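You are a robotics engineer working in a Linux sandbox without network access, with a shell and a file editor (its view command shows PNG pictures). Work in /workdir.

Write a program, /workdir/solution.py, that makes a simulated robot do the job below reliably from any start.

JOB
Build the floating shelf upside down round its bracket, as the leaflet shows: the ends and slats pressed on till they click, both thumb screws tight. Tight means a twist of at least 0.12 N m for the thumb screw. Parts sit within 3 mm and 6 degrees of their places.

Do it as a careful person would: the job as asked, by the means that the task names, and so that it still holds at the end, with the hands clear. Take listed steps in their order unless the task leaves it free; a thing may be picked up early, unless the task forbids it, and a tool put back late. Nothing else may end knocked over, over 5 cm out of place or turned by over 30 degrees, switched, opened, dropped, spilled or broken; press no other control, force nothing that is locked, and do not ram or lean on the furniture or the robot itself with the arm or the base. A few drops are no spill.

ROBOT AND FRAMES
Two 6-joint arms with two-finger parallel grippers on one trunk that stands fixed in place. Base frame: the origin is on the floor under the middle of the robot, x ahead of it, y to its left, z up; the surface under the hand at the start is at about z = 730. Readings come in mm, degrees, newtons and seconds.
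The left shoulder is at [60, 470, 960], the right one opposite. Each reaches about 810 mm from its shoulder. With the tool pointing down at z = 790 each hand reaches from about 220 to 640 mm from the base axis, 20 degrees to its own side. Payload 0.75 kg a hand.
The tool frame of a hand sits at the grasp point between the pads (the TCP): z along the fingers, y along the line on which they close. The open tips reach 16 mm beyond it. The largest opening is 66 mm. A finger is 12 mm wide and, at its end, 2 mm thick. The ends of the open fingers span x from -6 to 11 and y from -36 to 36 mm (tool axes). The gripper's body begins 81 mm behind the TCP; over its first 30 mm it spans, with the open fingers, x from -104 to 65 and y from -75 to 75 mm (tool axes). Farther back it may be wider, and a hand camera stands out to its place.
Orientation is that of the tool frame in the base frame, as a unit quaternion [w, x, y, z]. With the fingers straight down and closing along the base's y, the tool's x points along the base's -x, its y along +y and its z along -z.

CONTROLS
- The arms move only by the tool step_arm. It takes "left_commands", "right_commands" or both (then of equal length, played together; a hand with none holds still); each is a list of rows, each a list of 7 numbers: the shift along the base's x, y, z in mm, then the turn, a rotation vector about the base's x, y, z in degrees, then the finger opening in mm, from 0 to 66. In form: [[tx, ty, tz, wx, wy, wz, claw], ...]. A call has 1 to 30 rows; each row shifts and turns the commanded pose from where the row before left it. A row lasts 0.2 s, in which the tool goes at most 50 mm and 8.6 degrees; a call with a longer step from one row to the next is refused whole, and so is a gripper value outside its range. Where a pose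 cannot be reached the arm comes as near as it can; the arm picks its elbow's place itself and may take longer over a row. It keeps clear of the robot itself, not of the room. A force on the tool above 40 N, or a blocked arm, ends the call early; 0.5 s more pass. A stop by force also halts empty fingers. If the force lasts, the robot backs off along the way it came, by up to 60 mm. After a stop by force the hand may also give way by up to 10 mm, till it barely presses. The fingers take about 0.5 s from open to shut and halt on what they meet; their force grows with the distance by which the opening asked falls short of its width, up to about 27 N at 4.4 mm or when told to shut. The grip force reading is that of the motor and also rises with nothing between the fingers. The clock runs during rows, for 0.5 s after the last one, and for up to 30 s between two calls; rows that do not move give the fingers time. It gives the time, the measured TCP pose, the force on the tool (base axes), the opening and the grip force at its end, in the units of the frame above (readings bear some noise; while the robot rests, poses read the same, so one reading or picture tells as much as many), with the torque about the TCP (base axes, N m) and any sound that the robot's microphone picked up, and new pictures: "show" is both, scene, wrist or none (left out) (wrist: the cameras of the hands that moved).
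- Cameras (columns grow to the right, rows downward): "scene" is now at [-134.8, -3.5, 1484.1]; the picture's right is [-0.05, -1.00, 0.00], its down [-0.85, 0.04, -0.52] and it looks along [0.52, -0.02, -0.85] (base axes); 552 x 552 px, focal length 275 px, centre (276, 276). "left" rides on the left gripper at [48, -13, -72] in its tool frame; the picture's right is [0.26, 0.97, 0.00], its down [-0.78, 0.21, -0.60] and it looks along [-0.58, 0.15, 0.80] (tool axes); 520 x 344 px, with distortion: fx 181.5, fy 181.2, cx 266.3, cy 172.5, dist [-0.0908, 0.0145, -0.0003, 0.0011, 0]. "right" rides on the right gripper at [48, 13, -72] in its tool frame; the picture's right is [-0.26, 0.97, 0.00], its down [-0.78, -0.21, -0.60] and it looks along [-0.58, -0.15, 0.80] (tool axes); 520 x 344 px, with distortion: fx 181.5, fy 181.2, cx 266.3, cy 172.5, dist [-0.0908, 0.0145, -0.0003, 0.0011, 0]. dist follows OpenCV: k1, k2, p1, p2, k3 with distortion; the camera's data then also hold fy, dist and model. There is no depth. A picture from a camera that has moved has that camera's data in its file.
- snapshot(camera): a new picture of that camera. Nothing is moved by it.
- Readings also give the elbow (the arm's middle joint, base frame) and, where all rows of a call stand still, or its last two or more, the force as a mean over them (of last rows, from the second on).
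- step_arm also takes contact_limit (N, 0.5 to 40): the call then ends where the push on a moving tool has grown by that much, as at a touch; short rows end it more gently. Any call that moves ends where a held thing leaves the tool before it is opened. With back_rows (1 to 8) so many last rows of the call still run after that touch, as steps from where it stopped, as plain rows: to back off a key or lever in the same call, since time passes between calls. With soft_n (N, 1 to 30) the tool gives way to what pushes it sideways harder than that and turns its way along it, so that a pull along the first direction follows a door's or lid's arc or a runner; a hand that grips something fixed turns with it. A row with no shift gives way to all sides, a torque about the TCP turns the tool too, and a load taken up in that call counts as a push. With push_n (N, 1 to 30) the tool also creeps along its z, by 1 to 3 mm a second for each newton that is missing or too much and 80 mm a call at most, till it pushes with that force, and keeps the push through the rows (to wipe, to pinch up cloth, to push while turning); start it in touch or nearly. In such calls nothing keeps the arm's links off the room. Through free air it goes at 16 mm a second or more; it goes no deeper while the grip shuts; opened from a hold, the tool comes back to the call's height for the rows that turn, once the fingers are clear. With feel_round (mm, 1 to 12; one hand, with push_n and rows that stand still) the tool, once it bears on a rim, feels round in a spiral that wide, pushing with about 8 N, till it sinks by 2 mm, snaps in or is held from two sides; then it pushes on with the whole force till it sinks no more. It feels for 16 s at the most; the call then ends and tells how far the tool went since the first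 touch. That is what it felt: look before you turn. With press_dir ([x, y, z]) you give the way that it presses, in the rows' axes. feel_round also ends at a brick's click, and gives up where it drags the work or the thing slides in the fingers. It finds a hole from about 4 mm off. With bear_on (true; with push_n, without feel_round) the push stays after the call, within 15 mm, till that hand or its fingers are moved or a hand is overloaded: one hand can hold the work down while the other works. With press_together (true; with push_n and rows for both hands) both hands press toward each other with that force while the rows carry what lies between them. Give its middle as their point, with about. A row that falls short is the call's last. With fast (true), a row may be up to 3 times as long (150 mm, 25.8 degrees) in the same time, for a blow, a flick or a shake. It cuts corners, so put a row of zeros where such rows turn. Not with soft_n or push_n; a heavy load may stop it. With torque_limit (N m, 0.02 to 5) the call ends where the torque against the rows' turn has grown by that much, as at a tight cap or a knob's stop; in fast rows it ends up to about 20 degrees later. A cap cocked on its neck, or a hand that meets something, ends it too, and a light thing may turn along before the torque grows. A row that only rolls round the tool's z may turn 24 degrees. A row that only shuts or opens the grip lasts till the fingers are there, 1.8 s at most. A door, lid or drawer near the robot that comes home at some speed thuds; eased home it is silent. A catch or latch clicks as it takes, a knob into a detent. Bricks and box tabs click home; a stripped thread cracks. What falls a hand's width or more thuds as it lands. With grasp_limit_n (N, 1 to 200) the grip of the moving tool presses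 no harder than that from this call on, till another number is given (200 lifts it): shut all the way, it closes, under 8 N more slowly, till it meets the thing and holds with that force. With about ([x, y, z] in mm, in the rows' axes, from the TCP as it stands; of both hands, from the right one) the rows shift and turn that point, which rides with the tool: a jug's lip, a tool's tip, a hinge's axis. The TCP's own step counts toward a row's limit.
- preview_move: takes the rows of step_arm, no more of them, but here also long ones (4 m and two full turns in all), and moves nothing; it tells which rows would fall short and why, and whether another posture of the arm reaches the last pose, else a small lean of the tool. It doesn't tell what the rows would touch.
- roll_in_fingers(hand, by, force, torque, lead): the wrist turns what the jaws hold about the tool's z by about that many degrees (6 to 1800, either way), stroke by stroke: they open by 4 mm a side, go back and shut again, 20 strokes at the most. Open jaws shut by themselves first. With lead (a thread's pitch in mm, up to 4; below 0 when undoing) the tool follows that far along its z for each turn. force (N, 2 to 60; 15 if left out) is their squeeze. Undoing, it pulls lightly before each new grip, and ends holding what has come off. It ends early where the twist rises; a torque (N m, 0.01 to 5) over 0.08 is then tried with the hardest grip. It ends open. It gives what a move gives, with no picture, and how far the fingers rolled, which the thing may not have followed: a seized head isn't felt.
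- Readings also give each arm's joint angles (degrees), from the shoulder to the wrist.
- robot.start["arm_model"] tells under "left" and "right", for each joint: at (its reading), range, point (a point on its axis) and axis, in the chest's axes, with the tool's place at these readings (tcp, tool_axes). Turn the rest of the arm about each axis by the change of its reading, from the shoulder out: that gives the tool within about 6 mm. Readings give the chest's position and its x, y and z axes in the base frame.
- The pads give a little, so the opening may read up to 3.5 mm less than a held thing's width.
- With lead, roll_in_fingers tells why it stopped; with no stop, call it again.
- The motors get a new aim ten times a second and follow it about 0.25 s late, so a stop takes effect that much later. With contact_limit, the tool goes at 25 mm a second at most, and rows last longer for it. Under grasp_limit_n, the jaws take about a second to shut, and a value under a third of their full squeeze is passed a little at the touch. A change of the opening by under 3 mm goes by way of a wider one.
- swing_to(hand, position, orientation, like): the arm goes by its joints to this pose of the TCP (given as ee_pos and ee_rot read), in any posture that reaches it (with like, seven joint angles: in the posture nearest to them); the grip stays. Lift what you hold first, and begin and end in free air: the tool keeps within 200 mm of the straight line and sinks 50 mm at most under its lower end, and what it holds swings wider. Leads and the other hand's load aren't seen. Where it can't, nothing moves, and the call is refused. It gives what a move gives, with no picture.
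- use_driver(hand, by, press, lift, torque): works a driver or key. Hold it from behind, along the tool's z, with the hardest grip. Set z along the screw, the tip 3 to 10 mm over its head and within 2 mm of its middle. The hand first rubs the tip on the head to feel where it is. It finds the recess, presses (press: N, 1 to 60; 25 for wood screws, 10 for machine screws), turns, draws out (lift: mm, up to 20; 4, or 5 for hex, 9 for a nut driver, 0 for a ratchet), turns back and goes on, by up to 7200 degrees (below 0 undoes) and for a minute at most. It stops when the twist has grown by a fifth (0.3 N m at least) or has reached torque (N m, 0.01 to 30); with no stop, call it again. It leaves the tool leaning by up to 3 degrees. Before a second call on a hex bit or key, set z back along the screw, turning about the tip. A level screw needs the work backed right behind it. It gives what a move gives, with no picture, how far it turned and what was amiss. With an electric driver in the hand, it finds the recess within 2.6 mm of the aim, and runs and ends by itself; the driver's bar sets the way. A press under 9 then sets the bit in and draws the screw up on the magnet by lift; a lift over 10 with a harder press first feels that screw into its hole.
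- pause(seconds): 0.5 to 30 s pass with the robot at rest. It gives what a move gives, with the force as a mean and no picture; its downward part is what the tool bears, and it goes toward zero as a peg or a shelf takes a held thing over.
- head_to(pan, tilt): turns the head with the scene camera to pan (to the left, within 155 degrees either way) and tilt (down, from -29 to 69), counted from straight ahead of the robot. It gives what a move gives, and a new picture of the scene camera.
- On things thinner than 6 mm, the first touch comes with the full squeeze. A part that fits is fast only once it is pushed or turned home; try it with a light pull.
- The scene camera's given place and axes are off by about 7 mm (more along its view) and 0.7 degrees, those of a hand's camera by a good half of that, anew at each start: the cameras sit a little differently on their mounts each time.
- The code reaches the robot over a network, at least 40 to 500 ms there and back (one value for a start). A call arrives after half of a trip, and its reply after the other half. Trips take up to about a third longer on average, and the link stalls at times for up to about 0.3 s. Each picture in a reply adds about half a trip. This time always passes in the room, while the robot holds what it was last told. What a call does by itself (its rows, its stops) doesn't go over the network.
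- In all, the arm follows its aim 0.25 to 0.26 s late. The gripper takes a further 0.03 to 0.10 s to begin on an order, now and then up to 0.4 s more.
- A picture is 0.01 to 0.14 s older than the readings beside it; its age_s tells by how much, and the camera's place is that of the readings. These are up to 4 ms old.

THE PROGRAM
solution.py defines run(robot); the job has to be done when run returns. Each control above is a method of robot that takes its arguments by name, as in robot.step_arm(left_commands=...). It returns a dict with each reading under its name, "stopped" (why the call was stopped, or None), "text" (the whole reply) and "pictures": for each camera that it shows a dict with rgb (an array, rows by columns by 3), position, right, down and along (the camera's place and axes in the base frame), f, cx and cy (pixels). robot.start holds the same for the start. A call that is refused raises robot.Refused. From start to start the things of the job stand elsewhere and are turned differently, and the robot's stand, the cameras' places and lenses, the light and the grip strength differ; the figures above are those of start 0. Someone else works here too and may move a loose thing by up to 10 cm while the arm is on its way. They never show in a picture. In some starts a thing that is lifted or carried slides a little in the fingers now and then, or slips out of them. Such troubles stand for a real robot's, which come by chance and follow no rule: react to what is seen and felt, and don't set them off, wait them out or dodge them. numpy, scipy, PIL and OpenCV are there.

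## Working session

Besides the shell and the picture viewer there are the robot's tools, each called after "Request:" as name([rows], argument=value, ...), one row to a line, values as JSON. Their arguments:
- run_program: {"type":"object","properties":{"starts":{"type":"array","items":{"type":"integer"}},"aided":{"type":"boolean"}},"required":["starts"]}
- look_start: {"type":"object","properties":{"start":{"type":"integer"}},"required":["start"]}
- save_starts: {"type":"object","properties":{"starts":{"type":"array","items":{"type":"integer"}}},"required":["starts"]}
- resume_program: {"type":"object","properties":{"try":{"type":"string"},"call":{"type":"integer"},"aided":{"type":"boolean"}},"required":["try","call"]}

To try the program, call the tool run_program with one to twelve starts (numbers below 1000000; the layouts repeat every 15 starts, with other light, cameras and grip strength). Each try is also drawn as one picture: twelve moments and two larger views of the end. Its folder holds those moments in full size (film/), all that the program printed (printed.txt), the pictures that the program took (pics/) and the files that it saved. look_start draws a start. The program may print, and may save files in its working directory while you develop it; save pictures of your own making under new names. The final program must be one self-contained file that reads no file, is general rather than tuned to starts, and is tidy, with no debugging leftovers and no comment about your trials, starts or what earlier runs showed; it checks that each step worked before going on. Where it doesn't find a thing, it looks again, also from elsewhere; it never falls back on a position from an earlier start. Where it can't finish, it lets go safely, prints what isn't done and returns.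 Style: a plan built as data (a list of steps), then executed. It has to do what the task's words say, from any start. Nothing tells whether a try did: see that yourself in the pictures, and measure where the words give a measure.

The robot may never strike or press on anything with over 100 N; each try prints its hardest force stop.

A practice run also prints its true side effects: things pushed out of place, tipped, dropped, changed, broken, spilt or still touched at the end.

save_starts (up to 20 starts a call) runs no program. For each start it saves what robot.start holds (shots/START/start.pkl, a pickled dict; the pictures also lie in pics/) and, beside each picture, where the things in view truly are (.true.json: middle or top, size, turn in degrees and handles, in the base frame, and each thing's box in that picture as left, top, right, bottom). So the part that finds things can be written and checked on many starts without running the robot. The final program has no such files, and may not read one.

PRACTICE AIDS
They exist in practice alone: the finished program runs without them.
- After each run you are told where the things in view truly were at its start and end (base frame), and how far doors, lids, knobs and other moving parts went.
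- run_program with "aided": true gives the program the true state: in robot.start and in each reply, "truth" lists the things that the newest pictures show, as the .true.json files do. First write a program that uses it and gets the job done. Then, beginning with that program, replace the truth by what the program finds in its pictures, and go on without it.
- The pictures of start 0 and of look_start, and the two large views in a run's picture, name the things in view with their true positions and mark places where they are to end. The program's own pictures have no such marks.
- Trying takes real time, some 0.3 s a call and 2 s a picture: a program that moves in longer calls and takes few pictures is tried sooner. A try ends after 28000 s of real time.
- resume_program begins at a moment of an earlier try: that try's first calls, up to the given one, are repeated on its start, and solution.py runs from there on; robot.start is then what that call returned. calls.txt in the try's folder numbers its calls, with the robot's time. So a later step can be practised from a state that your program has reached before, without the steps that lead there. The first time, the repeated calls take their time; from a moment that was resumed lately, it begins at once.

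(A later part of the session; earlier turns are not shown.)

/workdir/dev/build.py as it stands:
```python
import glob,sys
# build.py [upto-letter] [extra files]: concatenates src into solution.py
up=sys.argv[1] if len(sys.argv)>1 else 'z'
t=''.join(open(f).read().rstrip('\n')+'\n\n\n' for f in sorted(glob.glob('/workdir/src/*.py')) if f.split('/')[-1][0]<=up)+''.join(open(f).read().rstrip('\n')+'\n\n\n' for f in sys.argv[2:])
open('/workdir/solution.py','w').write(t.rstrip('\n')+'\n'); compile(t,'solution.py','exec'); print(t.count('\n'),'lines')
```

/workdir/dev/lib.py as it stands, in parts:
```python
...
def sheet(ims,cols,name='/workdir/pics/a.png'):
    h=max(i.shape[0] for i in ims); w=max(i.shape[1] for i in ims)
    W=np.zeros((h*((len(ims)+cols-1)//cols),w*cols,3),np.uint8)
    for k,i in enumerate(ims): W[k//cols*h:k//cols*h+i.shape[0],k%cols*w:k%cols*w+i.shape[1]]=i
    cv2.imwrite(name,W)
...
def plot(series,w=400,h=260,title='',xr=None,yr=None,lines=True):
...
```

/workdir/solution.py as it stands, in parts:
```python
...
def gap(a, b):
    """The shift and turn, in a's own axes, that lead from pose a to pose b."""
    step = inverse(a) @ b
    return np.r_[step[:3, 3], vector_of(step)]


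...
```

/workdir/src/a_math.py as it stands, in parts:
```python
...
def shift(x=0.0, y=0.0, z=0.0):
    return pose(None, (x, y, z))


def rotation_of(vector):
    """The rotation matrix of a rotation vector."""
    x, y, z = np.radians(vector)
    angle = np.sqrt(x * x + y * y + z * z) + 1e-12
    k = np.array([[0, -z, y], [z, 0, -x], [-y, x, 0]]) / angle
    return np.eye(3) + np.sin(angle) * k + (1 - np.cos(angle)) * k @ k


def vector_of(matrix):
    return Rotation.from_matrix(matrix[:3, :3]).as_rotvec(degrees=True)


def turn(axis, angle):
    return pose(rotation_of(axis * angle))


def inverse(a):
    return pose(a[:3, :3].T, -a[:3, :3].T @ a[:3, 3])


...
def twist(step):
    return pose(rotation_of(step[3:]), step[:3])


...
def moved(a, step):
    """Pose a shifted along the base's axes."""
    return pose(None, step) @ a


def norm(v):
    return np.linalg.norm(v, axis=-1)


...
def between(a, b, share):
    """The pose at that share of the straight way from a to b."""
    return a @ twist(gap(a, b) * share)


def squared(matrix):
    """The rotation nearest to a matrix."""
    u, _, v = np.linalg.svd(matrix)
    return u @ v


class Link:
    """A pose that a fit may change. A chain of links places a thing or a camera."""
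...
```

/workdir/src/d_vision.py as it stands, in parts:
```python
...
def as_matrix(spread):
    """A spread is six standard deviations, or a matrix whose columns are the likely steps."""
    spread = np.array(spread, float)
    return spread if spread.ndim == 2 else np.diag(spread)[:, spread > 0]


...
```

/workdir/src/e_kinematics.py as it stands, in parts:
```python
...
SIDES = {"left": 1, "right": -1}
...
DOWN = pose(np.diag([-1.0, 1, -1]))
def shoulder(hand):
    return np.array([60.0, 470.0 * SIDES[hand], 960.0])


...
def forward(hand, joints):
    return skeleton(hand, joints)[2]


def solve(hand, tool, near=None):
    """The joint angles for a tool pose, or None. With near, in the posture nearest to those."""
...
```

```bash
cd /workdir; cat > src/f_arm.py <<'E'
# ---------------------------------------------------------------- moving an arm

FULL_OPENING = 66.0
ROWS_PER_CALL = 30
PLAY = np.array([0.09, 1.15, 0.45, 0.2, 0.22, 0.11])
# How wrong the readings may be: six joint angles, the shoulder's place and tilt, and a
# passing error at the tool that is forgotten as the arm moves on.
ERROR_SPREAD = np.array([1.0, 0.2, 0.4, 2.2, 1.6, 2.2, 12, 12, 4, 0.2, 0.25, 0.4, 0.4, 0.5, 0.1, 0.1, 0.1])
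PASSING = slice(11, 17)


class Trouble(Exception):
    """A step did not work as planned."""


def tool_reading(reply, hand):
    w, x, y, z = reply[hand + "_ee_rot"]
    return pose(Rotation.from_quat([x, y, z, w]).as_matrix(), reply[hand + "_ee_pos"])


def camera_reading(picture):
    return pose(squared(np.stack([picture["right"], picture["down"], picture["along"]], 1)), picture["position"])


class Arm:
    """One arm. Poses that go in and out are true ones: the readings' errors are allowed for."""

    def __init__(self, robot, hand):
        self.robot, self.hand, self.other = robot, hand, None
        self.errors, self.doubt = np.zeros(len(ERROR_SPREAD)), np.diag(ERROR_SPREAD ** 2)
        self.mount = Link(inverse(tool_reading(robot.start, hand)) @ camera_reading(robot.start["pictures"][hand]))
        self.tool, self.joints, self.held = Link(np.eye(4)), None, None
        self.read(robot.start)
        self.aim, self.play, self.opening = self.joints, PLAY.copy(), FULL_OPENING

    def true_pose(self, joints, errors=None):
        errors = self.errors if errors is None else errors
        return self.footing(errors) @ forward(self.hand, joints + errors[:6]) @ twist(errors[PASSING])

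    def footing(self, errors):
        return shift(*shoulder(self.hand)) @ twist(np.r_[errors[6:11], 0]) @ shift(*-shoulder(self.hand))

    def joints_for(self, target, near=None):
        plain = inverse(self.footing(self.errors)) @ target @ inverse(twist(self.errors[PASSING]))
        joints = solve(self.hand, plain, near)
        return None if joints is None else joints - self.errors[:6]

    @property
    def pose(self):
        return self.tool.value

    def read(self, reply):
        sign = -SIDES[self.hand]
        rough = np.delete(reply[self.hand + "_joint angles"], 2) * (sign, 1, 1, sign, 1, sign)
        joints = solve(self.hand, tool_reading(reply, self.hand), rough)
        joints = rough if joints is None else joints
        if self.joints is not None:
            keep = np.ones(len(ERROR_SPREAD))
            keep[PASSING] = np.exp(-norm(joints - self.joints) / 40)
            self.errors = self.errors * keep
            self.doubt = self.doubt * np.outer(keep, keep) + np.diag(ERROR_SPREAD ** 2 * (1 - keep ** 2))
        self.joints, self.tool.value = joints, self.true_pose(joints)
        self.width, self.squeeze = reply[self.hand + "_gripper_width"], reply[self.hand + "_grip_force"]

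    def call(self, control, **options):
        self.reply = getattr(self.robot, control)(**options)
        self.read(self.reply)
        self.other.read(self.reply)
        return self.reply

    def error_rates(self):
        here = self.true_pose(self.joints)
        return np.array([gap(here, self.true_pose(self.joints, self.errors + step * 0.01)) * 100
                         for step in np.eye(len(self.errors))]).T

    def spread(self):
        """How far the tool may be from where it is thought to be."""
        rates = self.error_rates()
        return np.linalg.cholesky(rates @ self.doubt @ rates.T + np.diag([0.1, 0.1, 0.1, 0.04, 0.04, 0.04]) ** 2)

    def learn(self, seen, doubt):
        """Takes in where a picture showed the tool to be, and the covariance left by that picture."""
        rates, spread = self.error_rates(), self.spread()
        before = spread @ spread.T
        gain = self.doubt @ rates.T @ np.linalg.inv(before)
        self.errors = self.errors + gain @ gap(self.pose, seen)
        self.doubt = self.doubt - gain @ (before - doubt) @ gain.T
        self.tool.value = self.true_pose(self.joints)

    def send(self, aims, rest=0, **options):
        """Commands these joint angles, one row each, then some rows of rest. Gives the reply."""
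        rows, last = [], forward(self.hand, self.aim)
        for aim in aims:
            here = forward(self.hand, aim)
            step = np.r_[here[:3, 3] - last[:3, 3], vector_of(here @ inverse(last))]
            count = int(max(norm(step[:3]) / 49, norm(step[3:]) / 8.5)) + 1
            rows += [[*map(float, step / count), float(self.opening)]] * count
            last, self.aim = here, aim
        rows += [[0.0] * 6 + [float(self.opening)]] * rest
        for first in range(0, len(rows), ROWS_PER_CALL):
            if self.call("step_arm", **{self.hand + "_commands": rows[first:first + ROWS_PER_CALL]}, **options)["stopped"]:
                self.aim = self.joints
                break
        return self.reply

    def follow(self, path, rest=0, free=True, **options):
        """Goes through these joint angles, leading each joint by the play that its friction takes up."""
        start, lag = self.joints, (self.aim - self.joints).clip(-self.play, self.play)
        aims, lean = [], lag / self.play
        for step, joints in zip(np.diff([start, *path], axis=0), path):
            lean = (lean + step / 0.04).clip(-1, 1)
            aims.append(joints + lean * self.play)
        reply = self.send(aims, rest, **options)
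        if free and not reply["stopped"]:
            reversed_ = (lean * lag < -0.7 * self.play) & ((self.joints - start) * lean > 0.1)
            if norm(path[-1] - start) < 6:
                over = ((self.joints - path[-1]) * lean).clip(-0.4 * self.play, 0.4 * self.play)
                self.play = (self.play - 0.2 * over * reversed_).clip(0.5 * PLAY, 1.6 * PLAY)
            self.aim = self.joints + (self.aim - self.joints).clip(-self.play, self.play)
        return reply

    def line(self, target, stride=8.0):
        """Joint angles along the straight way to a pose."""
        step = gap(self.pose, target)
        count = int(max(norm(step[:3]) / stride, norm(step[3:]) / (stride / 2))) + 1
        path = [self.joints]
        for k in range(count):
            path.append(self.joints_for(between(self.pose, target, (k + 1) / count), path[-1]))
            if path[-1] is None:
                raise Trouble(f"the {self.hand} arm does not reach")
        return path[1:]

    def miss(self, target, lever=50.0):
        """How far points that lie a lever's length from the tool are from where they should be."""
        step = gap(self.pose, target)
        return np.hypot(norm(step[:3]), lever * np.radians(norm(step[3:])))

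    def go(self, target, within=2.0, stride=8.0, lever=50.0, tries=5):
        """Goes straight to a pose and corrects till it is near enough. Tells whether it got there."""
        for _ in range(tries):
            if self.miss(target, lever) < within:
                break
            if self.follow(self.line(target, stride), rest=int(self.miss(target) > 12))["stopped"]:
                raise Trouble(f"the {self.hand} arm was stopped: {self.reply['stopped']}")
        return self.miss(target, lever) < within

    def grip(self, opening, **options):
        self.opening = float(np.clip(opening, 0, FULL_OPENING))
        return self.send([], rest=2, **options)
E
cat > dev/x3.py <<'E'
import pickle,os
np.set_printoptions(precision=2,suppress=True,linewidth=190)
def run(robot):
    arms={h:Arm(robot,h) for h in SIDES}; arms['left'].other=arms['right']; arms['right'].other=arms['left']
    rng=np.random.default_rng(0); a=arms['left']
    arms['right'].go(shift(260,-520,1000)@DOWN,20,40)
    for base in (shift(400,160,860)@DOWN, shift(500,60,850)@turn(Y,-30)@DOWN, shift(340,330,850)@turn(Z,70)@DOWN):
        a.go(base,5,35)
        for k in range(7):
            T=moved(a.pose,(0,0,-12)) if k%3==2 else base@twist(rng.normal(size=6)*[1.5,1.5,1.5,.5,.5,.5]); out=[]
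            for i in range(6):
                a.follow(a.line(T,4)); out.append((a.pose-T)[:3,3].round(1).tolist()+[round(norm(gap(a.pose,T)[3:]),2)])
                if a.miss(T)<.4: break
            print(k,*[str(o).replace(' ','') for o in out])
        print(a.play)
E
python dev/build.py f dev/x3.py
```

```text
726 lines
```

Request:
run_program(starts=[0,2])

```text
start 0: the program ran to its end; ended at 141 s after 126 calls; force stops 0; side effects: none; picture: runs/010_start0/film.png
truly, at the start (base frame, mm): notched rib middle [412.0, 195.0, 757.0], turned -92.0 degrees; notched rib middle [304.0, 247.0, 757.0], turned -4.0 degrees; notched rib middle [352.0, 295.0, 757.0], turned -175.0 degrees; long spar middle [425.0, 165.0, 755.0], turned 0.0 degrees; wall bracket middle [323.0, -50.0, 754.0], turned -90.0 degrees; shelf end piece middle [459.0, 255.0, 758.0], turned 96.0 degrees; shelf end piece middle [465.0, 295.0, 758.0], turned -88.0 degrees; plain slat middle [425.0, -388.0, 754.0], turned 0.0 degrees; drilled slat middle [425.0, -298.0, 754.0], turned 0.0 degrees; thumb screw middle [436.0, 348.0, 754.0], turned -176.0 degrees; thumb screw middle [418.0, -34.0, 754.0], turned -84.0 degrees; floating shelf parts board middle [425.0, -50.0, 746.0], turned -90.0 degrees; shelf top panel middle [524.0, -50.0, 763.0], turned -90.0 degrees
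truly, at the end (base frame, mm): notched rib middle [412.0, 195.0, 757.0], turned -92.0 degrees; notched rib middle [304.0, 247.0, 757.0], turned -4.0 degrees; notched rib middle [352.0, 295.0, 757.0], turned -175.0 degrees; long spar middle [425.0, 165.0, 755.0], turned 0.0 degrees; wall bracket middle [323.0, -50.0, 754.0], turned -90.0 degrees; shelf end piece middle [459.0, 255.0, 758.0], turned 96.0 degrees; shelf end piece middle [465.0, 295.0, 758.0], turned -88.0 degrees; plain slat middle [425.0, -388.0, 754.0], turned 0.0 degrees; drilled slat middle [425.0, -298.0, 754.0], turned 0.0 degrees; thumb screw middle [436.0, 348.0, 754.0], turned -176.0 degrees; thumb screw middle [418.0, -34.0, 754.0], turned -84.0 degrees; round foot middle [520.0, -545.0, 739.0], turned -90.0 degrees; finial collar middle [520.0, -625.0, 735.0], turned -90.0 degrees; floating shelf parts board middle [425.0, -50.0, 746.0], turned -90.0 degrees; ball bead middle [520.0, -715.0, 744.0], turned -90.0 degrees; tapered stem middle [610.0, -545.0, 741.0], turned -90.0 degrees
9,0.2,np.float64(0.5)] [-0.3,-0.4,0.4,np.float64(0.22)]
1 [0.8,-2.2,-1.1,np.float64(0.27)] [0.5,0.4,0.4,np.float64(0.34)] [2.0,1.1,0.9,np.float64(0.68)] [-0.3,0.8,0.2,np.float64(0.25)] [-0.4,-1.5,0.9,np.float64(0.34)] [0.9,-2.7,1.9,np.float64(0.67)]
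2 [-1.1,0.9,0.0,np.float64(0.0)] [-1.2,1.5,-3.0,np.float64(0.16)] [-0.1,0.0,-0.2,np.float64(0.28)]
3 [1.1,-1.0,-0.0,np.float64(0.22)] [1.7,-1.7,4.3,np.float64(0.49)] [-0.7,1.5,-1.2,np.float64(0.2)] [-0.3,1.1,-1.0,np.float64(0.29)] [-0.2,-0.8,-0.7,np.float64(0.23)] [0.5,-1.0,0.3,np.float64(0.36)]
4 [0.3,0.4,0.9,np.float64(0.24)] [-1.3,-0.2,-1.6,np.float64(0.3)] [-1.0,0.1,-1.5,np.float64(0.23)] [0.2,0.2,-0.8,np.float64(0.16)] [0.1,-0.4,0.9,np.float64(0.29)] [0.9,-0.7,2.5,np.float64(0.27)]
5 [-0.2,2.5,-1.2,np.float64(0.28)] [-1.2,2.4,-4.7,np.float64(0.53)] [0.6,-0.6,1.1,np.float64(0.12)] [1.1,-1.8,1.7,np.float64(0.52)] [0.5,-0.2,0.8,np.float64(0.2)] [-1.4,1.8,-2.8,np.float64(0.8)]
6 [1.2,-2.4,2.4,np.float64(0.63)] [0.9,-0.7,2.2,np.float64(0.28)] [-0.9,0.5,-0.6,np.float64(0.47)] [0.2,-0.1,0.1,np.float64(0.15)]
[0.09 1.32 0.38 0.21 0.2  0.09]
0 [-3.1,1.5,-2.2,np.float64(0.4)] [0.2,-0.3,-1.5,np.float64(0.16)] [0.9,-0.6,3.4,np.float64(0.64)] [-0.8,1.7,-0.9,np.float64(0.16)] [-1.0,0.7,-2.3,np.float64(0.4)] [1.8,-1.2,3.6,np.float64(0.64)]
1 [-0.9,-0.0,-0.8,np.float64(0.17)] [-1.1,-0.6,-0.7,np.float64(0.15)] [0.8,-1.0,3.2,np.float64(0.57)] [0.2,0.7,0.4,np.float64(0.22)] [-0.8,0.3,-1.2,np.float64(0.56)] [0.8,-1.6,3.5,np.float64(0.7)]
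2 [0.3,-0.4,0.3,np.float64(0.2)] [0.1,1.9,-0.8,np.float64(0.36)] [1.4,0.3,0.3,np.float64(0.3)] [1.1,-0.3,2.2,np.float64(0.49)] [-1.1,0.9,-2.1,np.float64(0.4)] [-0.6,-1.4,0.5,np.float64(0.36)]
3 [-0.5,-1.5,0.5,np.float64(0.29)] [0.0,0.1,-0.9,np.float64(0.27)] [0.7,0.1,0.1,np.float64(0.17)] [0.6,-0.4,1.3,np.float64(0.58)] [-0.3,-0.6,-0.4,np.float64(0.32)] [-0.7,0.2,-1.4,np.float64(0.25)]
4 [0.3,0.2,2.6,np.float64(0.56)] [0.1,0.5,0.4,np.float64(0.19)] [0.7,0.4,-0.2,np.float64(0.34)] [1.5,0.0,1.7,np.float64(0.45)] [-0.8,-0.4,0.1,np.float64(0.12)] [-0.1,-0.2,-0.2,np.float64(0.24)]
5 [0.3,0.5,0.0,np.float64(0.11)] [-0.2,-0.5,0.0,np.float64(0.11)] [-0.0,-0.6,0.5,np.float64(0.25)] [-1.1,0.7,-0.5,np.float64(0.34)] [0.5,0.4,-0.2,np.float64(0.41)] [0.5,-1.0,1.9,np.float64(0.48)]
6 [1.5,-0.0,1.2,np.float64(0.29)] [-0.1,-0.3,-0.4,np.float64(0.32)] [-0.6,0.4,-1.4,np.float64(0.15)] [0.6,-0.3,0.8,np.float64(0.32)] [1.4,-1.1,1.2,np.float64(0.29)] [0.3,-0.8,0.8,np.float64(0.4)]
[0.09 0.94 0.27 0.21 0.2  0.09]

start 2: the program ran to its end; ended at 142 s after 129 calls; force stops 0; side effects: none; picture: runs/010_start2/film.png
truly, at the start (base frame, mm): notched rib middle [370.0, 270.0, 757.0], turned -87.0 degrees; notched rib middle [374.0, 318.0, 757.0], turned -90.0 degrees; notched rib middle [378.0, 366.0, 757.0], turned -93.0 degrees; long spar middle [443.0, 221.0, 755.0], turned -178.0 degrees; wall bracket middle [373.0, 0.0, 754.0], turned -90.0 degrees; shelf end piece middle [515.0, 285.0, 758.0], turned -92.0 degrees; shelf end piece middle [555.0, 358.0, 758.0], turned 32.0 degrees; plain slat middle [475.0, -338.0, 754.0], turned 0.0 degrees; drilled slat middle [475.0, -248.0, 754.0], turned 0.0 degrees; thumb screw middle [484.0, 104.0, 754.0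], turned -85.0 degrees; thumb screw middle [619.0, 295.0, 758.0], turned -90.0 degrees; floating shelf parts board middle [475.0, 0.0, 746.0], turned -90.0 degrees; shelf top panel middle [574.0, 0.0, 763.0], turned -90.0 degrees
truly, at the end (base frame, mm): notched rib middle [370.0, 270.0, 757.0], turned -87.0 degrees; notched rib middle [374.0, 318.0, 757.0], turned -90.0 degrees; notched rib middle [378.0, 366.0, 757.0], turned -93.0 degrees; long spar middle [443.0, 221.0, 755.0], turned -178.0 degrees; wall bracket middle [373.0, 0.0, 754.0], turned -90.0 degrees; shelf end piece middle [515.0, 285.0, 758.0], turned -92.0 degrees; shelf end piece middle [555.0, 358.0, 758.0], turned 32.0 degrees; plain slat middle [475.0, -338.0, 754.0], turned 0.0 degrees; drilled slat middle [475.0, -248.0, 754.0], turned 0.0 degrees; thumb screw middle [484.0, 104.0, 754.0], turned -85.0 degrees; thumb screw middle [619.0, 295.0, 758.0], turned -90.0 degrees; floating shelf parts board middle [475.0, 0.0, 746.0], turned -90.0 degrees; round foot middle [570.0, -495.0, 739.0], turned -90.0 degrees; finial collar middle [570.0, -575.0, 735.0], turned -90.0 degrees; shelf top panel middle [574.0, 0.0, 763.0], turned -90.0 degrees; ball bead middle [570.0, -665.0, 744.0], turned -90.0 degrees
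.float64(0.53)] [-1.9,1.5,-2.7,np.float64(0.52)] [-1.0,0.1,-1.0,np.float64(0.18)]
2 [1.4,0.0,5.0,np.float64(0.63)] [0.1,-0.2,-1.2,np.float64(0.16)] [0.4,0.6,-0.7,np.float64(0.3)] [-0.1,0.6,-0.7,np.float64(0.36)] [0.2,-0.6,1.7,np.float64(0.25)] [0.3,-1.1,2.0,np.float64(0.16)]
3 [-0.4,0.1,-2.8,np.float64(0.26)] [0.2,-0.4,-0.2,np.float64(0.08)] [-0.3,0.0,0.7,np.float64(0.39)] [-0.2,0.6,0.4,np.float64(0.22)] [-0.9,1.3,-2.8,np.float64(0.36)] [-0.6,0.9,-0.8,np.float64(0.3)]
4 [1.1,0.9,-0.9,np.float64(0.12)] [-0.5,0.7,-1.1,np.float64(0.32)] [0.5,-1.4,1.1,np.float64(0.29)] [0.7,-1.8,2.4,np.float64(0.52)] [-0.7,-0.5,-0.1,np.float64(0.24)] [-1.4,-0.2,-0.6,np.float64(0.47)]
5 [-0.8,0.3,1.2,np.float64(0.16)] [-0.1,1.0,-0.8,np.float64(0.2)] [0.4,1.6,-0.3,np.float64(0.23)] [1.0,-0.2,0.3,np.float64(0.26)] [-0.5,-1.5,-0.7,np.float64(0.0)] [-1.4,-0.5,-2.1,np.float64(0.28)]
6 [0.2,-2.0,-0.5,np.float64(0.17)] [1.8,-1.0,3.4,np.float64(0.37)] [-1.3,2.9,-3.1,np.float64(0.29)] [0.2,1.3,0.6,np.float64(0.28)] [0.1,0.1,1.4,np.float64(0.22)] [0.2,-0.7,1.4,np.float64(0.28)]
[0.09 1.24 0.37 0.23 0.19 0.1 ]
0 [-0.4,0.2,-1.0,np.float64(0.33)] [2.4,-0.3,2.8,np.float64(0.79)] [0.0,1.0,0.0,np.float64(0.14)] [-1.3,1.0,-0.8,np.float64(0.65)] [-0.3,-0.9,0.6,np.float64(0.35)] [-0.8,-0.5,-0.5,np.float64(0.1)]
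1 [1.8,-0.2,1.0,np.float64(0.67)] [-0.2,-0.6,0.6,np.float64(0.05)] [-1.0,-0.3,-0.1,np.float64(0.37)] [0.2,1.2,-0.4,np.float64(0.21)] [0.5,1.0,0.6,np.float64(0.09)] [-0.9,-0.1,-0.3,np.float64(0.22)]
2 [-1.0,0.4,-1.5,np.float64(0.26)] [-2.0,1.3,-1.7,np.float64(0.64)] [0.3,-1.7,0.4,np.float64(0.47)] [1.0,0.2,0.9,np.float64(0.3)] [0.3,1.7,-0.6,np.float64(0.62)] [-0.5,0.2,-0.3,np.float64(0.2)]
3 [0.3,-1.9,0.4,np.float64(0.49)] [0.9,0.7,1.3,np.float64(0.68)] [0.1,0.3,0.7,np.float64(0.24)] [-0.1,1.8,-1.0,np.float64(0.47)] [0.2,0.4,0.5,np.float64(0.23)] [-0.4,-0.5,1.1,np.float64(0.29)]
4 [-1.0,0.0,-0.6,np.float64(0.49)] [0.1,0.5,-0.5,np.float64(0.36)] [0.4,1.3,-0.2,np.float64(0.42)] [0.5,0.1,-0.1,np.float64(0.12)] [0.2,1.1,0.2,np.float64(0.16)] [-1.1,-0.2,-0.0,np.float64(0.27)]
5 [1.1,-0.5,-0.4,np.float64(0.0)] [-0.3,-0.3,-1.3,np.float64(0.34)] [-0.5,-0.8,0.1,np.float64(0.34)] [0.4,0.6,0.7,np.float64(0.23)] [-0.2,0.1,0.3,np.float64(0.28)] [-0.2,0.4,-0.1,np.float64(0.09)]
6 [0.2,-0.5,-0.6,np.float64(0.41)] [0.4,1.0,1.1,np.float64(0.42)] [0.5,-0.5,0.5,np.float64(0.36)] [-0.5,-1.1,-0.5,np.float64(0.14)] [-1.1,-0.3,-0.3,np.float64(0.4)] [-0.5,0.7,-0.1,np.float64(0.34)]
[0.07 1.05 0.35 0.24 0.18 0.09]
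```

```bash
cd /workdir; python - <<'E'
exec(open('/workdir/dev/lib.py').read())
def relag(L,h,pr,rr,T0):
    c=forward(h,L[0][h]['c']); real=c.copy(); out=[L[0][h]['c']-L[0][h]['q']]
    for e in L[1:]:
        n_=forward(h,e[h]['c']); d=np.r_[n_[:3,3]-c[:3,3],vector_of(n_@inverse(c))]; n=int(max(1,np.ceil(max(norm(d[:3])/40,norm(d[3:])/8)))); d=d/n
        d=np.r_[np.round(d[:3]/pr)*pr,np.round(d[3:]/rr)*rr]*n
        real=pose(rotation_of(d[3:])@real[:3,:3],real[:3,3]+d[:3]); c=n_; out.append(solve(h,real)-e[h]['q'])
    return np.array(out)
Ls=[pickle.load(open(f'runs/008_start{s}/log.pkl','rb')) for s in (0,2,3)]
idx=np.array([k+46*p for p in range(3) for k in list(range(10,24))+list(range(32,44))])
for pr,rr in ((1e-6,1e-6),(.1,1e-6),(.1,.1),(.1,.01),(.1,.05),(.2,.1),(.1,.2),(.01,.1)):
    print(pr,rr,np.mean([np.diff(relag(L,h,pr,rr,0),axis=0)[idx[idx<136]].std(0) for L in Ls for h in SIDES],0).round(3)*100)
ims=[]
for j in range(6): ims.append(plot([(np.arange(138),relag(L,h,.1,.1,0)[:,j]) for L in Ls[:2] for h in SIDES],660,300,f'j{j}'))
sheet(ims,3)
E
```

```text
1e-06 1e-06 [ 8.2 12.3 17.5 18.3 21.1 21.7]
0.1 1e-06 [ 8.2 12.3 17.4 18.3 21.1 21.7]
0.1 0.1 [ 8.2 12.4 17.7 18.6 21.4 21.9]
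0.1 0.01 [ 8.2 12.3 17.4 18.3 21.  21.7]
0.1 0.05 [ 8.2 12.3 17.4 18.4 21.1 21.9]
0.2 0.1 [ 8.3 12.5 17.7 18.6 21.4 21.9]
0.1 0.2 [ 8.5 12.8 18.5 19.  22.6 22.7]
0.01 0.1 [ 8.2 12.4 17.7 18.6 21.4 21.9]
```

View /workdir/pics/a.png

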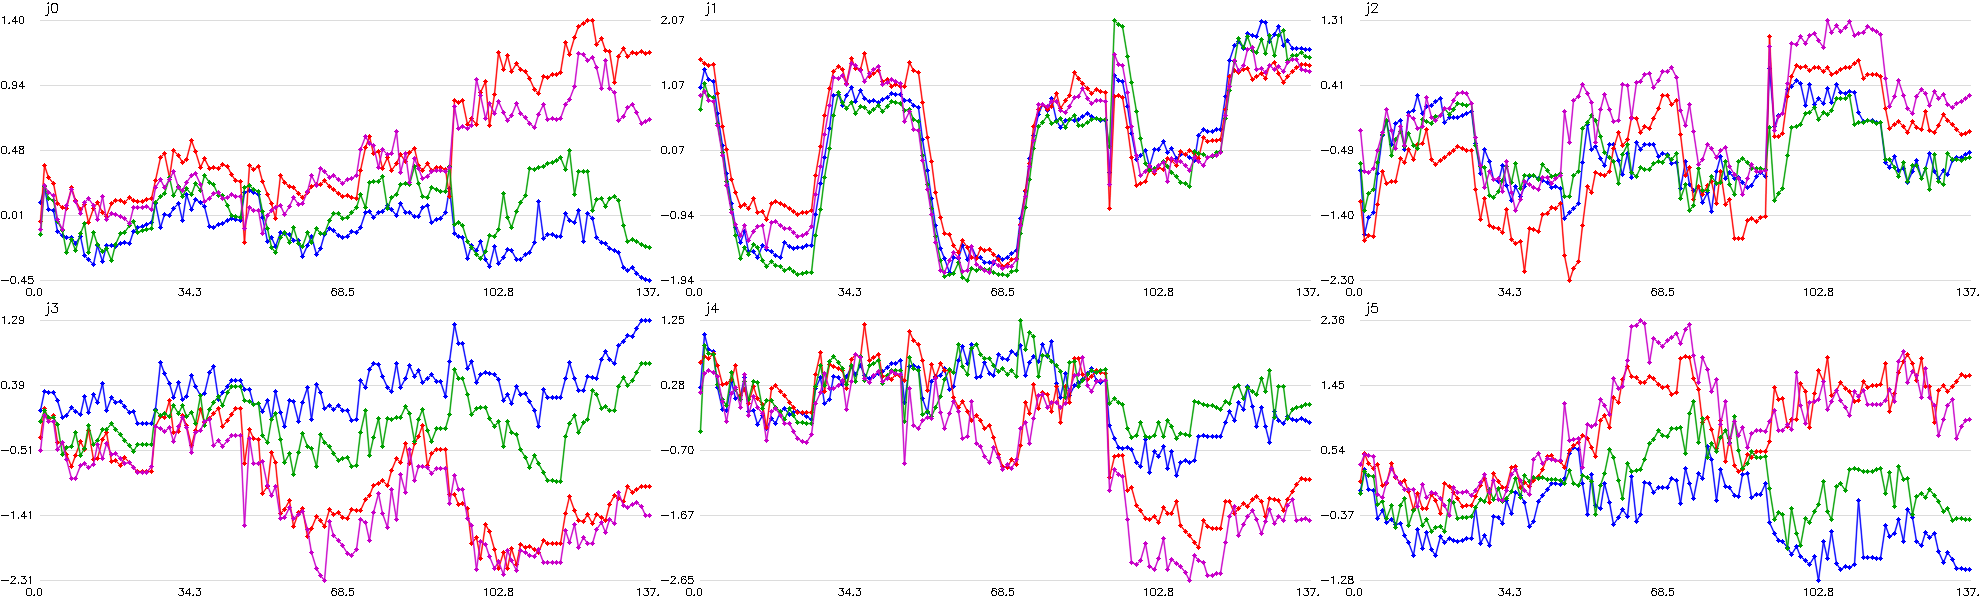

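```bash
cd /workdir; python - <<'E'
t=open('src/f_arm.py').read()
old=t[t.index('        rows, last = [], forward(self.hand, self.aim)'):t.index('        rows += [[0.0] * 6')]
new='''        rows, last = [], forward(self.hand, self.aim)
        for self.aim in aims:
            here = forward(self.hand, self.aim)
            step = np.r_[here[:3, 3] - last[:3, 3], vector_of(here @ inverse(last))]
            count = int(max(norm(step[:3]) / 49, norm(step[3:]) / 8.5)) + 1
            step = np.r_[(step[:3] / count).round(1), (step[3:] / count).round(2)]
            rows += [[*map(float, step), self.opening]] * count
            last = pose(rotation_of(step[3:] * count) @ last[:3, :3], last[:3, 3] + step[:3] * count)
'''
t=t.replace(old,new)
open('src/f_arm.py','w').write(t)
E
cat > dev/x4.py <<'E'
import pickle,os
def run(robot):
    arms={h:Arm(robot,h) for h in SIDES}; arms['left'].other=arms['right']; arms['right'].other=arms['left']
    rng=np.random.default_rng(int(os.getcwd().split('start')[-1])); a=arms['left']; log=[]
    arms['right'].go(shift(260,-520,1000)@DOWN,20,40)
    a.go(shift(470,90,850)@turn(Y,-22)@DOWN,5,35); c0=a.aim.copy(); u=np.zeros(6); d=np.ones(6)
    for k in range(130):
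        n=(1,4)[k//13%2]; flip=rng.random(6)<.25; d=np.where(flip,-d,d)
        step=d*(rng.choice([0,.03,.06,.12,.25],6)*[1,1,1.3,1.5,1.5,1.5]+flip*PLAY*2*.85)
        q=a.joints; c=a.aim; a.send([c+step*(i+1)/n for i in range(n)]); log.append(dict(n=n,flip=flip,step=step,q0=q,q1=a.joints,c=a.aim,t=a.reply['t']))
    pickle.dump(log,open('log.pkl','wb'))
E
python dev/build.py f dev/x4.py
```

```text
723 lines
```

Request:
run_program(starts=[0,2,4])

```text
start 0: the program ran to its end; ended at 177 s after 133 calls; force stops 0; side effects: none; picture: runs/011_start0/film.png
truly, at the start (base frame, mm): notched rib middle [412.0, 195.0, 757.0], turned -92.0 degrees; notched rib middle [304.0, 247.0, 757.0], turned -4.0 degrees; notched rib middle [352.0, 295.0, 757.0], turned -175.0 degrees; long spar middle [425.0, 165.0, 755.0], turned 0.0 degrees; wall bracket middle [323.0, -50.0, 754.0], turned -90.0 degrees; shelf end piece middle [459.0, 255.0, 758.0], turned 96.0 degrees; shelf end piece middle [465.0, 295.0, 758.0], turned -88.0 degrees; plain slat middle [425.0, -388.0, 754.0], turned 0.0 degrees; drilled slat middle [425.0, -298.0, 754.0], turned 0.0 degrees; thumb screw middle [436.0, 348.0, 754.0], turned -176.0 degrees; thumb screw middle [418.0, -34.0, 754.0], turned -84.0 degrees; floating shelf parts board middle [425.0, -50.0, 746.0], turned -90.0 degrees; shelf top panel middle [524.0, -50.0, 763.0], turned -90.0 degrees
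truly, at the end (base frame, mm): notched rib middle [412.0, 195.0, 757.0], turned -92.0 degrees; notched rib middle [304.0, 247.0, 757.0], turned -4.0 degrees; notched rib middle [352.0, 295.0, 757.0], turned -175.0 degrees; long spar middle [425.0, 165.0, 755.0], turned 0.0 degrees; wall bracket middle [323.0, -50.0, 754.0], turned -90.0 degrees; shelf end piece middle [459.0, 255.0, 758.0], turned 96.0 degrees; shelf end piece middle [465.0, 295.0, 758.0], turned -88.0 degrees; plain slat middle [425.0, -388.0, 754.0], turned 0.0 degrees; drilled slat middle [425.0, -298.0, 754.0], turned 0.0 degrees; thumb screw middle [436.0, 348.0, 754.0], turned -176.0 degrees; thumb screw middle [418.0, -34.0, 754.0], turned -84.0 degrees; floating shelf parts board middle [425.0, -50.0, 746.0], turned -90.0 degrees; shelf top panel middle [524.0, -50.0, 763.0], turned -90.0 degrees; floating shelf leaflet middle [769.0, -36.0, 863.0], turned -101.0 degrees; round foot middle [520.0, -545.0, 739.0], turned -90.0 degrees; finial collar middle [520.0, -625.0, 735.0], turned -90.0 degrees

start 2: the program ran to its end; ended at 174 s after 133 calls; force stops 0; side effects: none; picture: runs/011_start2/film.png
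truly, at the start (base frame, mm): notched rib middle [370.0, 270.0, 757.0], turned -87.0 degrees; notched rib middle [374.0, 318.0, 757.0], turned -90.0 degrees; notched rib middle [378.0, 366.0, 757.0], turned -93.0 degrees; long spar middle [443.0, 221.0, 755.0], turned -178.0 degrees; wall bracket middle [373.0, 0.0, 754.0], turned -90.0 degrees; shelf end piece middle [515.0, 285.0, 758.0], turned -92.0 degrees; shelf end piece middle [555.0, 358.0, 758.0], turned 32.0 degrees; plain slat middle [475.0, -338.0, 754.0], turned 0.0 degrees; drilled slat middle [475.0, -248.0, 754.0], turned 0.0 degrees; thumb screw middle [484.0, 104.0, 754.0], turned -85.0 degrees; thumb screw middle [619.0, 295.0, 758.0], turned -90.0 degrees; floating shelf parts board middle [475.0, 0.0, 746.0], turned -90.0 degrees; shelf top panel middle [574.0, 0.0, 763.0], turned -90.0 degrees
truly, at the end (base frame, mm): notched rib middle [370.0, 270.0, 757.0], turned -87.0 degrees; notched rib middle [374.0, 318.0, 757.0], turned -90.0 degrees; notched rib middle [378.0, 366.0, 757.0], turned -93.0 degrees; long spar middle [443.0, 221.0, 755.0], turned -178.0 degrees; wall bracket middle [373.0, 0.0, 754.0], turned -90.0 degrees; shelf end piece middle [515.0, 285.0, 758.0], turned -92.0 degrees; shelf end piece middle [555.0, 358.0, 758.0], turned 32.0 degrees; plain slat middle [475.0, -338.0, 754.0], turned 0.0 degrees; drilled slat middle [475.0, -248.0, 754.0], turned 0.0 degrees; thumb screw middle [484.0, 104.0, 754.0], turned -85.0 degrees; thumb screw middle [619.0, 295.0, 758.0], turned -90.0 degrees; floating shelf parts board middle [475.0, 0.0, 746.0], turned -90.0 degrees; shelf top panel middle [574.0, 0.0, 763.0], turned -90.0 degrees; floating shelf leaflet middle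 [824.0, -49.0, 863.0], turned -77.0 degrees; round foot middle [570.0, -495.0, 739.0], turned -90.0 degrees; finial collar middle [570.0, -575.0, 735.0], turned -90.0 degrees

start 4: the program ran to its end; ended at 168 s after 134 calls; force stops 0; side effects: none; picture: runs/011_start4/film.png
truly, at the start (base frame, mm): notched rib middle [436.0, 264.0, 757.0], turned 120.0 degrees; notched rib middle [374.0, 318.0, 757.0], turned -90.0 degrees; notched rib middle [378.0, 366.0, 757.0], turned -93.0 degrees; long spar middle [278.0, 230.0, 736.0], turned 89.0 degrees; wall bracket middle [373.0, 0.0, 754.0], turned -90.0 degrees; shelf end piece middle [485.0, 130.0, 758.0], turned 173.0 degrees; shelf end piece middle [515.0, 345.0, 758.0], turned -88.0 degrees; plain slat middle [475.0, -338.0, 754.0], turned 0.0 degrees; drilled slat middle [475.0, -248.0, 754.0], turned 0.0 degrees; thumb screw middle [520.0, 225.0, 754.0], turned -153.0 degrees; thumb screw middle [656.0, 243.0, 745.0], turned 27.0 degrees; floating shelf parts board middle [475.0, 0.0, 746.0], turned -90.0 degrees; shelf top panel middle [574.0, 0.0, 763.0], turned -90.0 degrees
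truly, at the end (base frame, mm): notched rib middle [436.0, 264.0, 757.0], turned 120.0 degrees; notched rib middle [374.0, 318.0, 757.0], turned -90.0 degrees; notched rib middle [378.0, 366.0, 757.0], turned -93.0 degrees; long spar middle [278.0, 230.0, 736.0], turned 89.0 degrees; wall bracket middle [373.0, 0.0, 754.0], turned -90.0 degrees; shelf end piece middle [485.0, 130.0, 758.0], turned 173.0 degrees; shelf end piece middle [515.0, 345.0, 758.0], turned -88.0 degrees; plain slat middle [475.0, -338.0, 754.0], turned 0.0 degrees; drilled slat middle [475.0, -248.0, 754.0], turned 0.0 degrees; thumb screw middle [520.0, 225.0, 754.0], turned -153.0 degrees; thumb screw middle [656.0, 243.0, 745.0], turned 27.0 degrees; floating shelf parts board middle [475.0, 0.0, 746.0], turned -90.0 degrees; shelf top panel middle [574.0, 0.0, 763.0], turned -90.0 degrees; floating shelf leaflet middle [824.0, 40.0, 863.0], turned -94.0 degrees; round foot middle [570.0, -495.0, 739.0], turned -90.0 degrees; finial collar middle [570.0, -575.0, 735.0], turned -90.0 degrees
```

```bash
cd /workdir; python - <<'E'
exec(open('/workdir/dev/lib.py').read())
Ls=[pickle.load(open(f'runs/011_start{s}/log.pkl','rb')) for s in (0,2,4)]
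ims=[]
for j in range(6): ims.append(plot([(np.arange(130),np.array([e['c'][j]-e['q1'][j] for e in L])) for L in Ls[:2]],330,300,f'lag j{j}'))
for flip in (0,1):
  for j in range(6):
    S=[]
    for n in (1,4):
        E=[e for L in Ls for e in L if e['n']==n and e['flip'][j]==flip and e['step'][j]!=0]
        S.append((np.array([abs(e['step'][j])-flip*PLAY[j]*1.7+.01*(n>1) for e in E]),np.array([(e['q1']-e['q0'])[j]*np.sign(e['step'][j]) for e in E])))
    ims.append(plot(S,330,300,f'j{j} flip{flip}',lines=False))
sheet(ims,6)
E
```

```text
(no output)
```

View /workdir/pics/a.png

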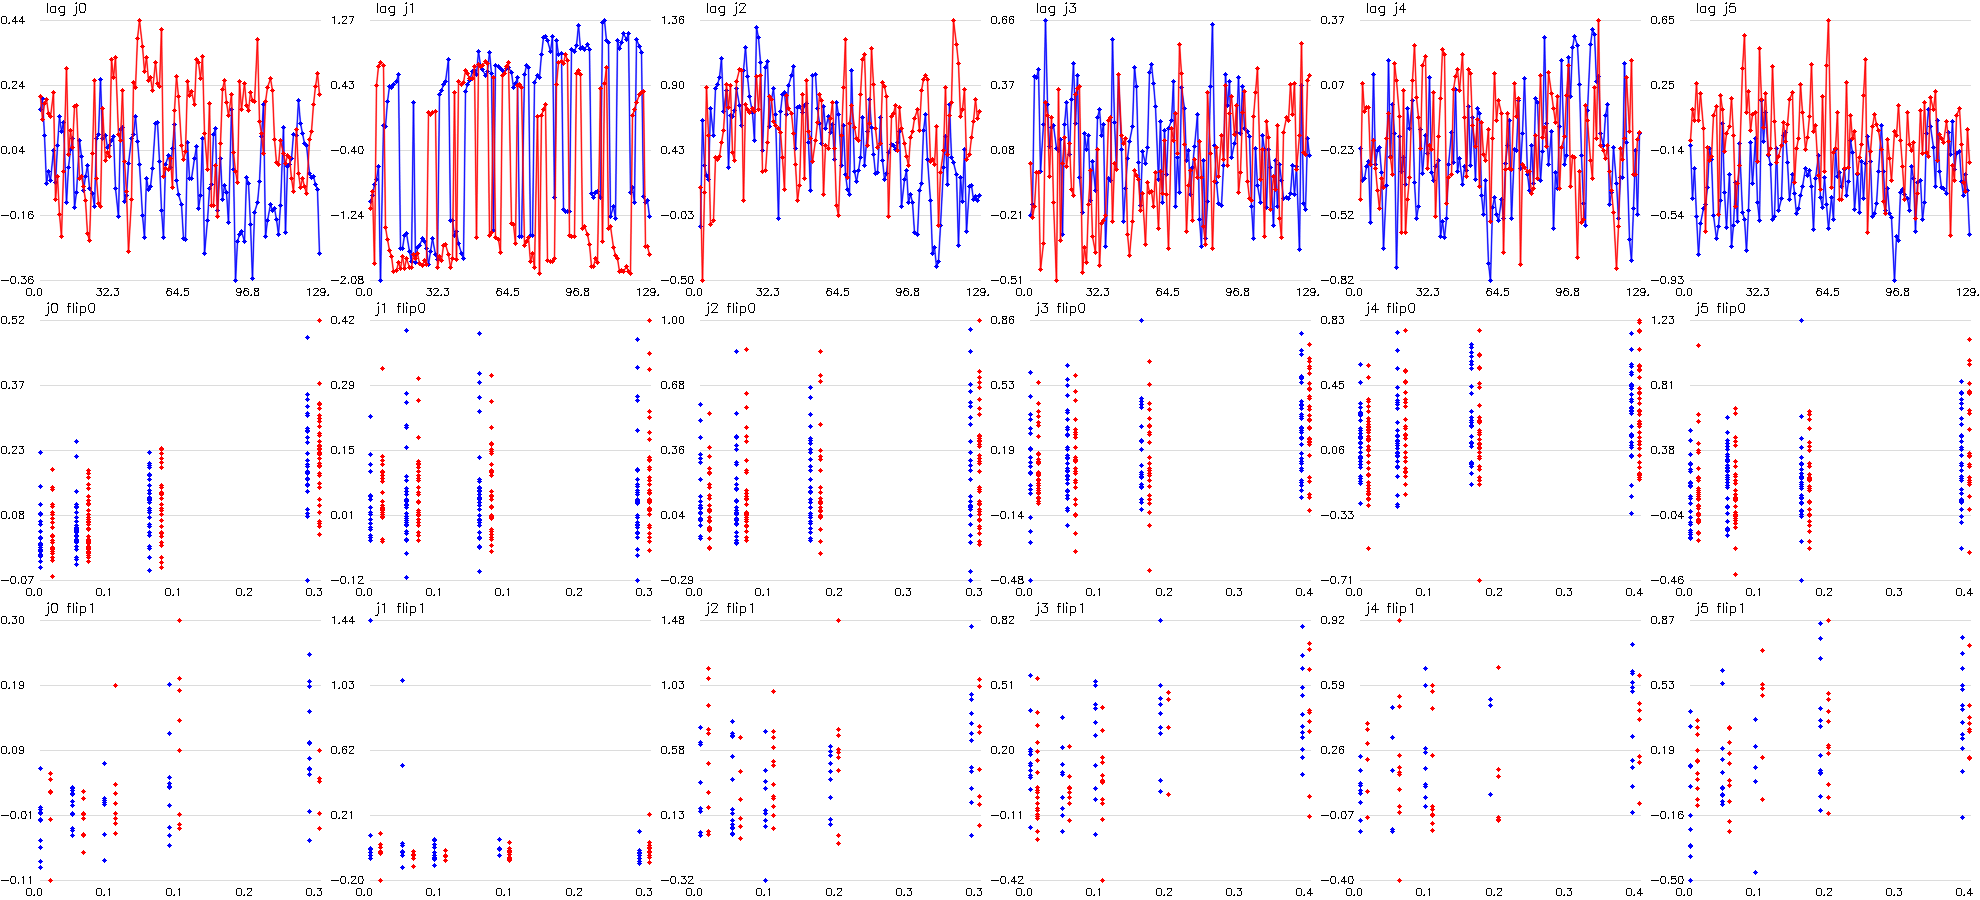

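```bash
cd /workdir; python - <<'E'
exec(open('/workdir/dev/lib.py').read())
Ls=[pickle.load(open(f'runs/011_start{s}/log.pkl','rb')) for s in (0,2,4)]
ims=[]
for L in Ls:
    C=np.array([e['c'] for e in L]); Q=np.array([e['q1'] for e in L]); D=np.sign(np.array([e['step'] for e in L])); 
    for k in range(1,len(D)): D[k]=np.where(D[k]==0,D[k-1],D[k])
    A=np.c_[D,np.ones(len(D)),np.linspace(-1,1,len(D))]
    lag=np.array([np.r_[(forward('left',c)-forward('left',q))[:3,3],vector_of(forward('left',c)@inverse(forward('left',q)))] for c,q in zip(C,Q)])
    co=np.linalg.lstsq(A,lag,rcond=None)[0]; R=lag-A@co; print('cart res',R.std(0)); 
    cj=np.linalg.lstsq(A,C-Q,rcond=None)[0]; Rj=C-Q-A@cj; print('joint res',Rj.std(0)); print(cj[:6]); print(np.corrcoef(Rj.T))
    W=np.array([vector_of(forward('left',c)@inverse(forward('left',C[0]))) for c in C])
    for k in range(3): ims.append(plot([(W[:,k],R[:,3+k])],600,300,lines=False))
sheet(ims,3)
E
```

```text
cart res [0.85 0.97 2.82 0.27 0.23 0.16]
joint res [0.07 0.24 0.24 0.16 0.22 0.19]
[[ 0.1  -0.01  0.02  0.    0.01  0.03]
 [ 0.    1.01 -0.1  -0.01  0.03  0.01]
 [-0.01  0.05  0.12 -0.01  0.08 -0.02]
 [-0.03 -0.02  0.01  0.14  0.03 -0.05]
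 [ 0.02  0.02  0.02 -0.03  0.06  0.04]
 [-0.   -0.01  0.03 -0.   -0.03  0.06]]
[[ 1.   -0.14  0.22 -0.42 -0.25  0.4 ]
 [-0.14  1.    0.13  0.13 -0.01 -0.05]
 [ 0.22  0.13  1.    0.13 -0.68 -0.05]
 [-0.42  0.13  0.13  1.   -0.14 -0.48]
 [-0.25 -0.01 -0.68 -0.14  1.    0.08]
 [ 0.4  -0.05 -0.05 -0.48  0.08  1.  ]]
cart res [0.82 0.96 2.4  0.23 0.22 0.16]
joint res [0.08 0.22 0.21 0.18 0.18 0.21]
[[ 0.13  0.06 -0.03 -0.01  0.03  0.03]
 [-0.01  1.09 -0.13 -0.02  0.07  0.02]
 [ 0.01 -0.03  0.18 -0.04  0.04  0.06]
 [-0.02  0.04  0.02  0.14  0.02 -0.06]
 [ 0.01 -0.02 -0.03 -0.01  0.11  0.  ]
 [-0.02 -0.03 -0.01  0.01 -0.02  0.06]]
[[ 1.    0.2  -0.13 -0.34  0.14  0.33]
 [ 0.2   1.   -0.1  -0.07  0.13  0.01]
 [-0.13 -0.1   1.    0.2  -0.55 -0.18]
 [-0.34 -0.07  0.2   1.   -0.18 -0.74]
 [ 0.14  0.13 -0.55 -0.18  1.    0.14]
 [ 0.33  0.01 -0.18 -0.74  0.14  1.  ]]
cart res [0.92 0.87 3.73 0.35 0.3  0.15]
joint res [0.09 0.39 0.22 0.17 0.23 0.2 ]
[[ 0.1  -0.02  0.01 -0.01 -0.02  0.02]
 [-0.02  1.01 -0.12 -0.04  0.07  0.07]
 [ 0.   -0.09  0.26  0.01  0.02  0.  ]
 [-0.01  0.05 -0.01  0.11 -0.01 -0.02]
 [ 0.01 -0.15  0.01  0.01  0.11  0.02]
 [-0.01  0.03 -0.05 -0.01  0.02  0.06]]
[[ 1.   -0.22 -0.01 -0.47 -0.13  0.49]
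 [-0.22  1.   -0.21  0.01  0.28 -0.01]
 [-0.01 -0.21  1.    0.37 -0.63 -0.25]
 [-0.47  0.01  0.37  1.   -0.39 -0.67]
 [-0.13  0.28 -0.63 -0.39  1.    0.2 ]
 [ 0.49 -0.01 -0.25 -0.67  0.2   1.  ]]
```

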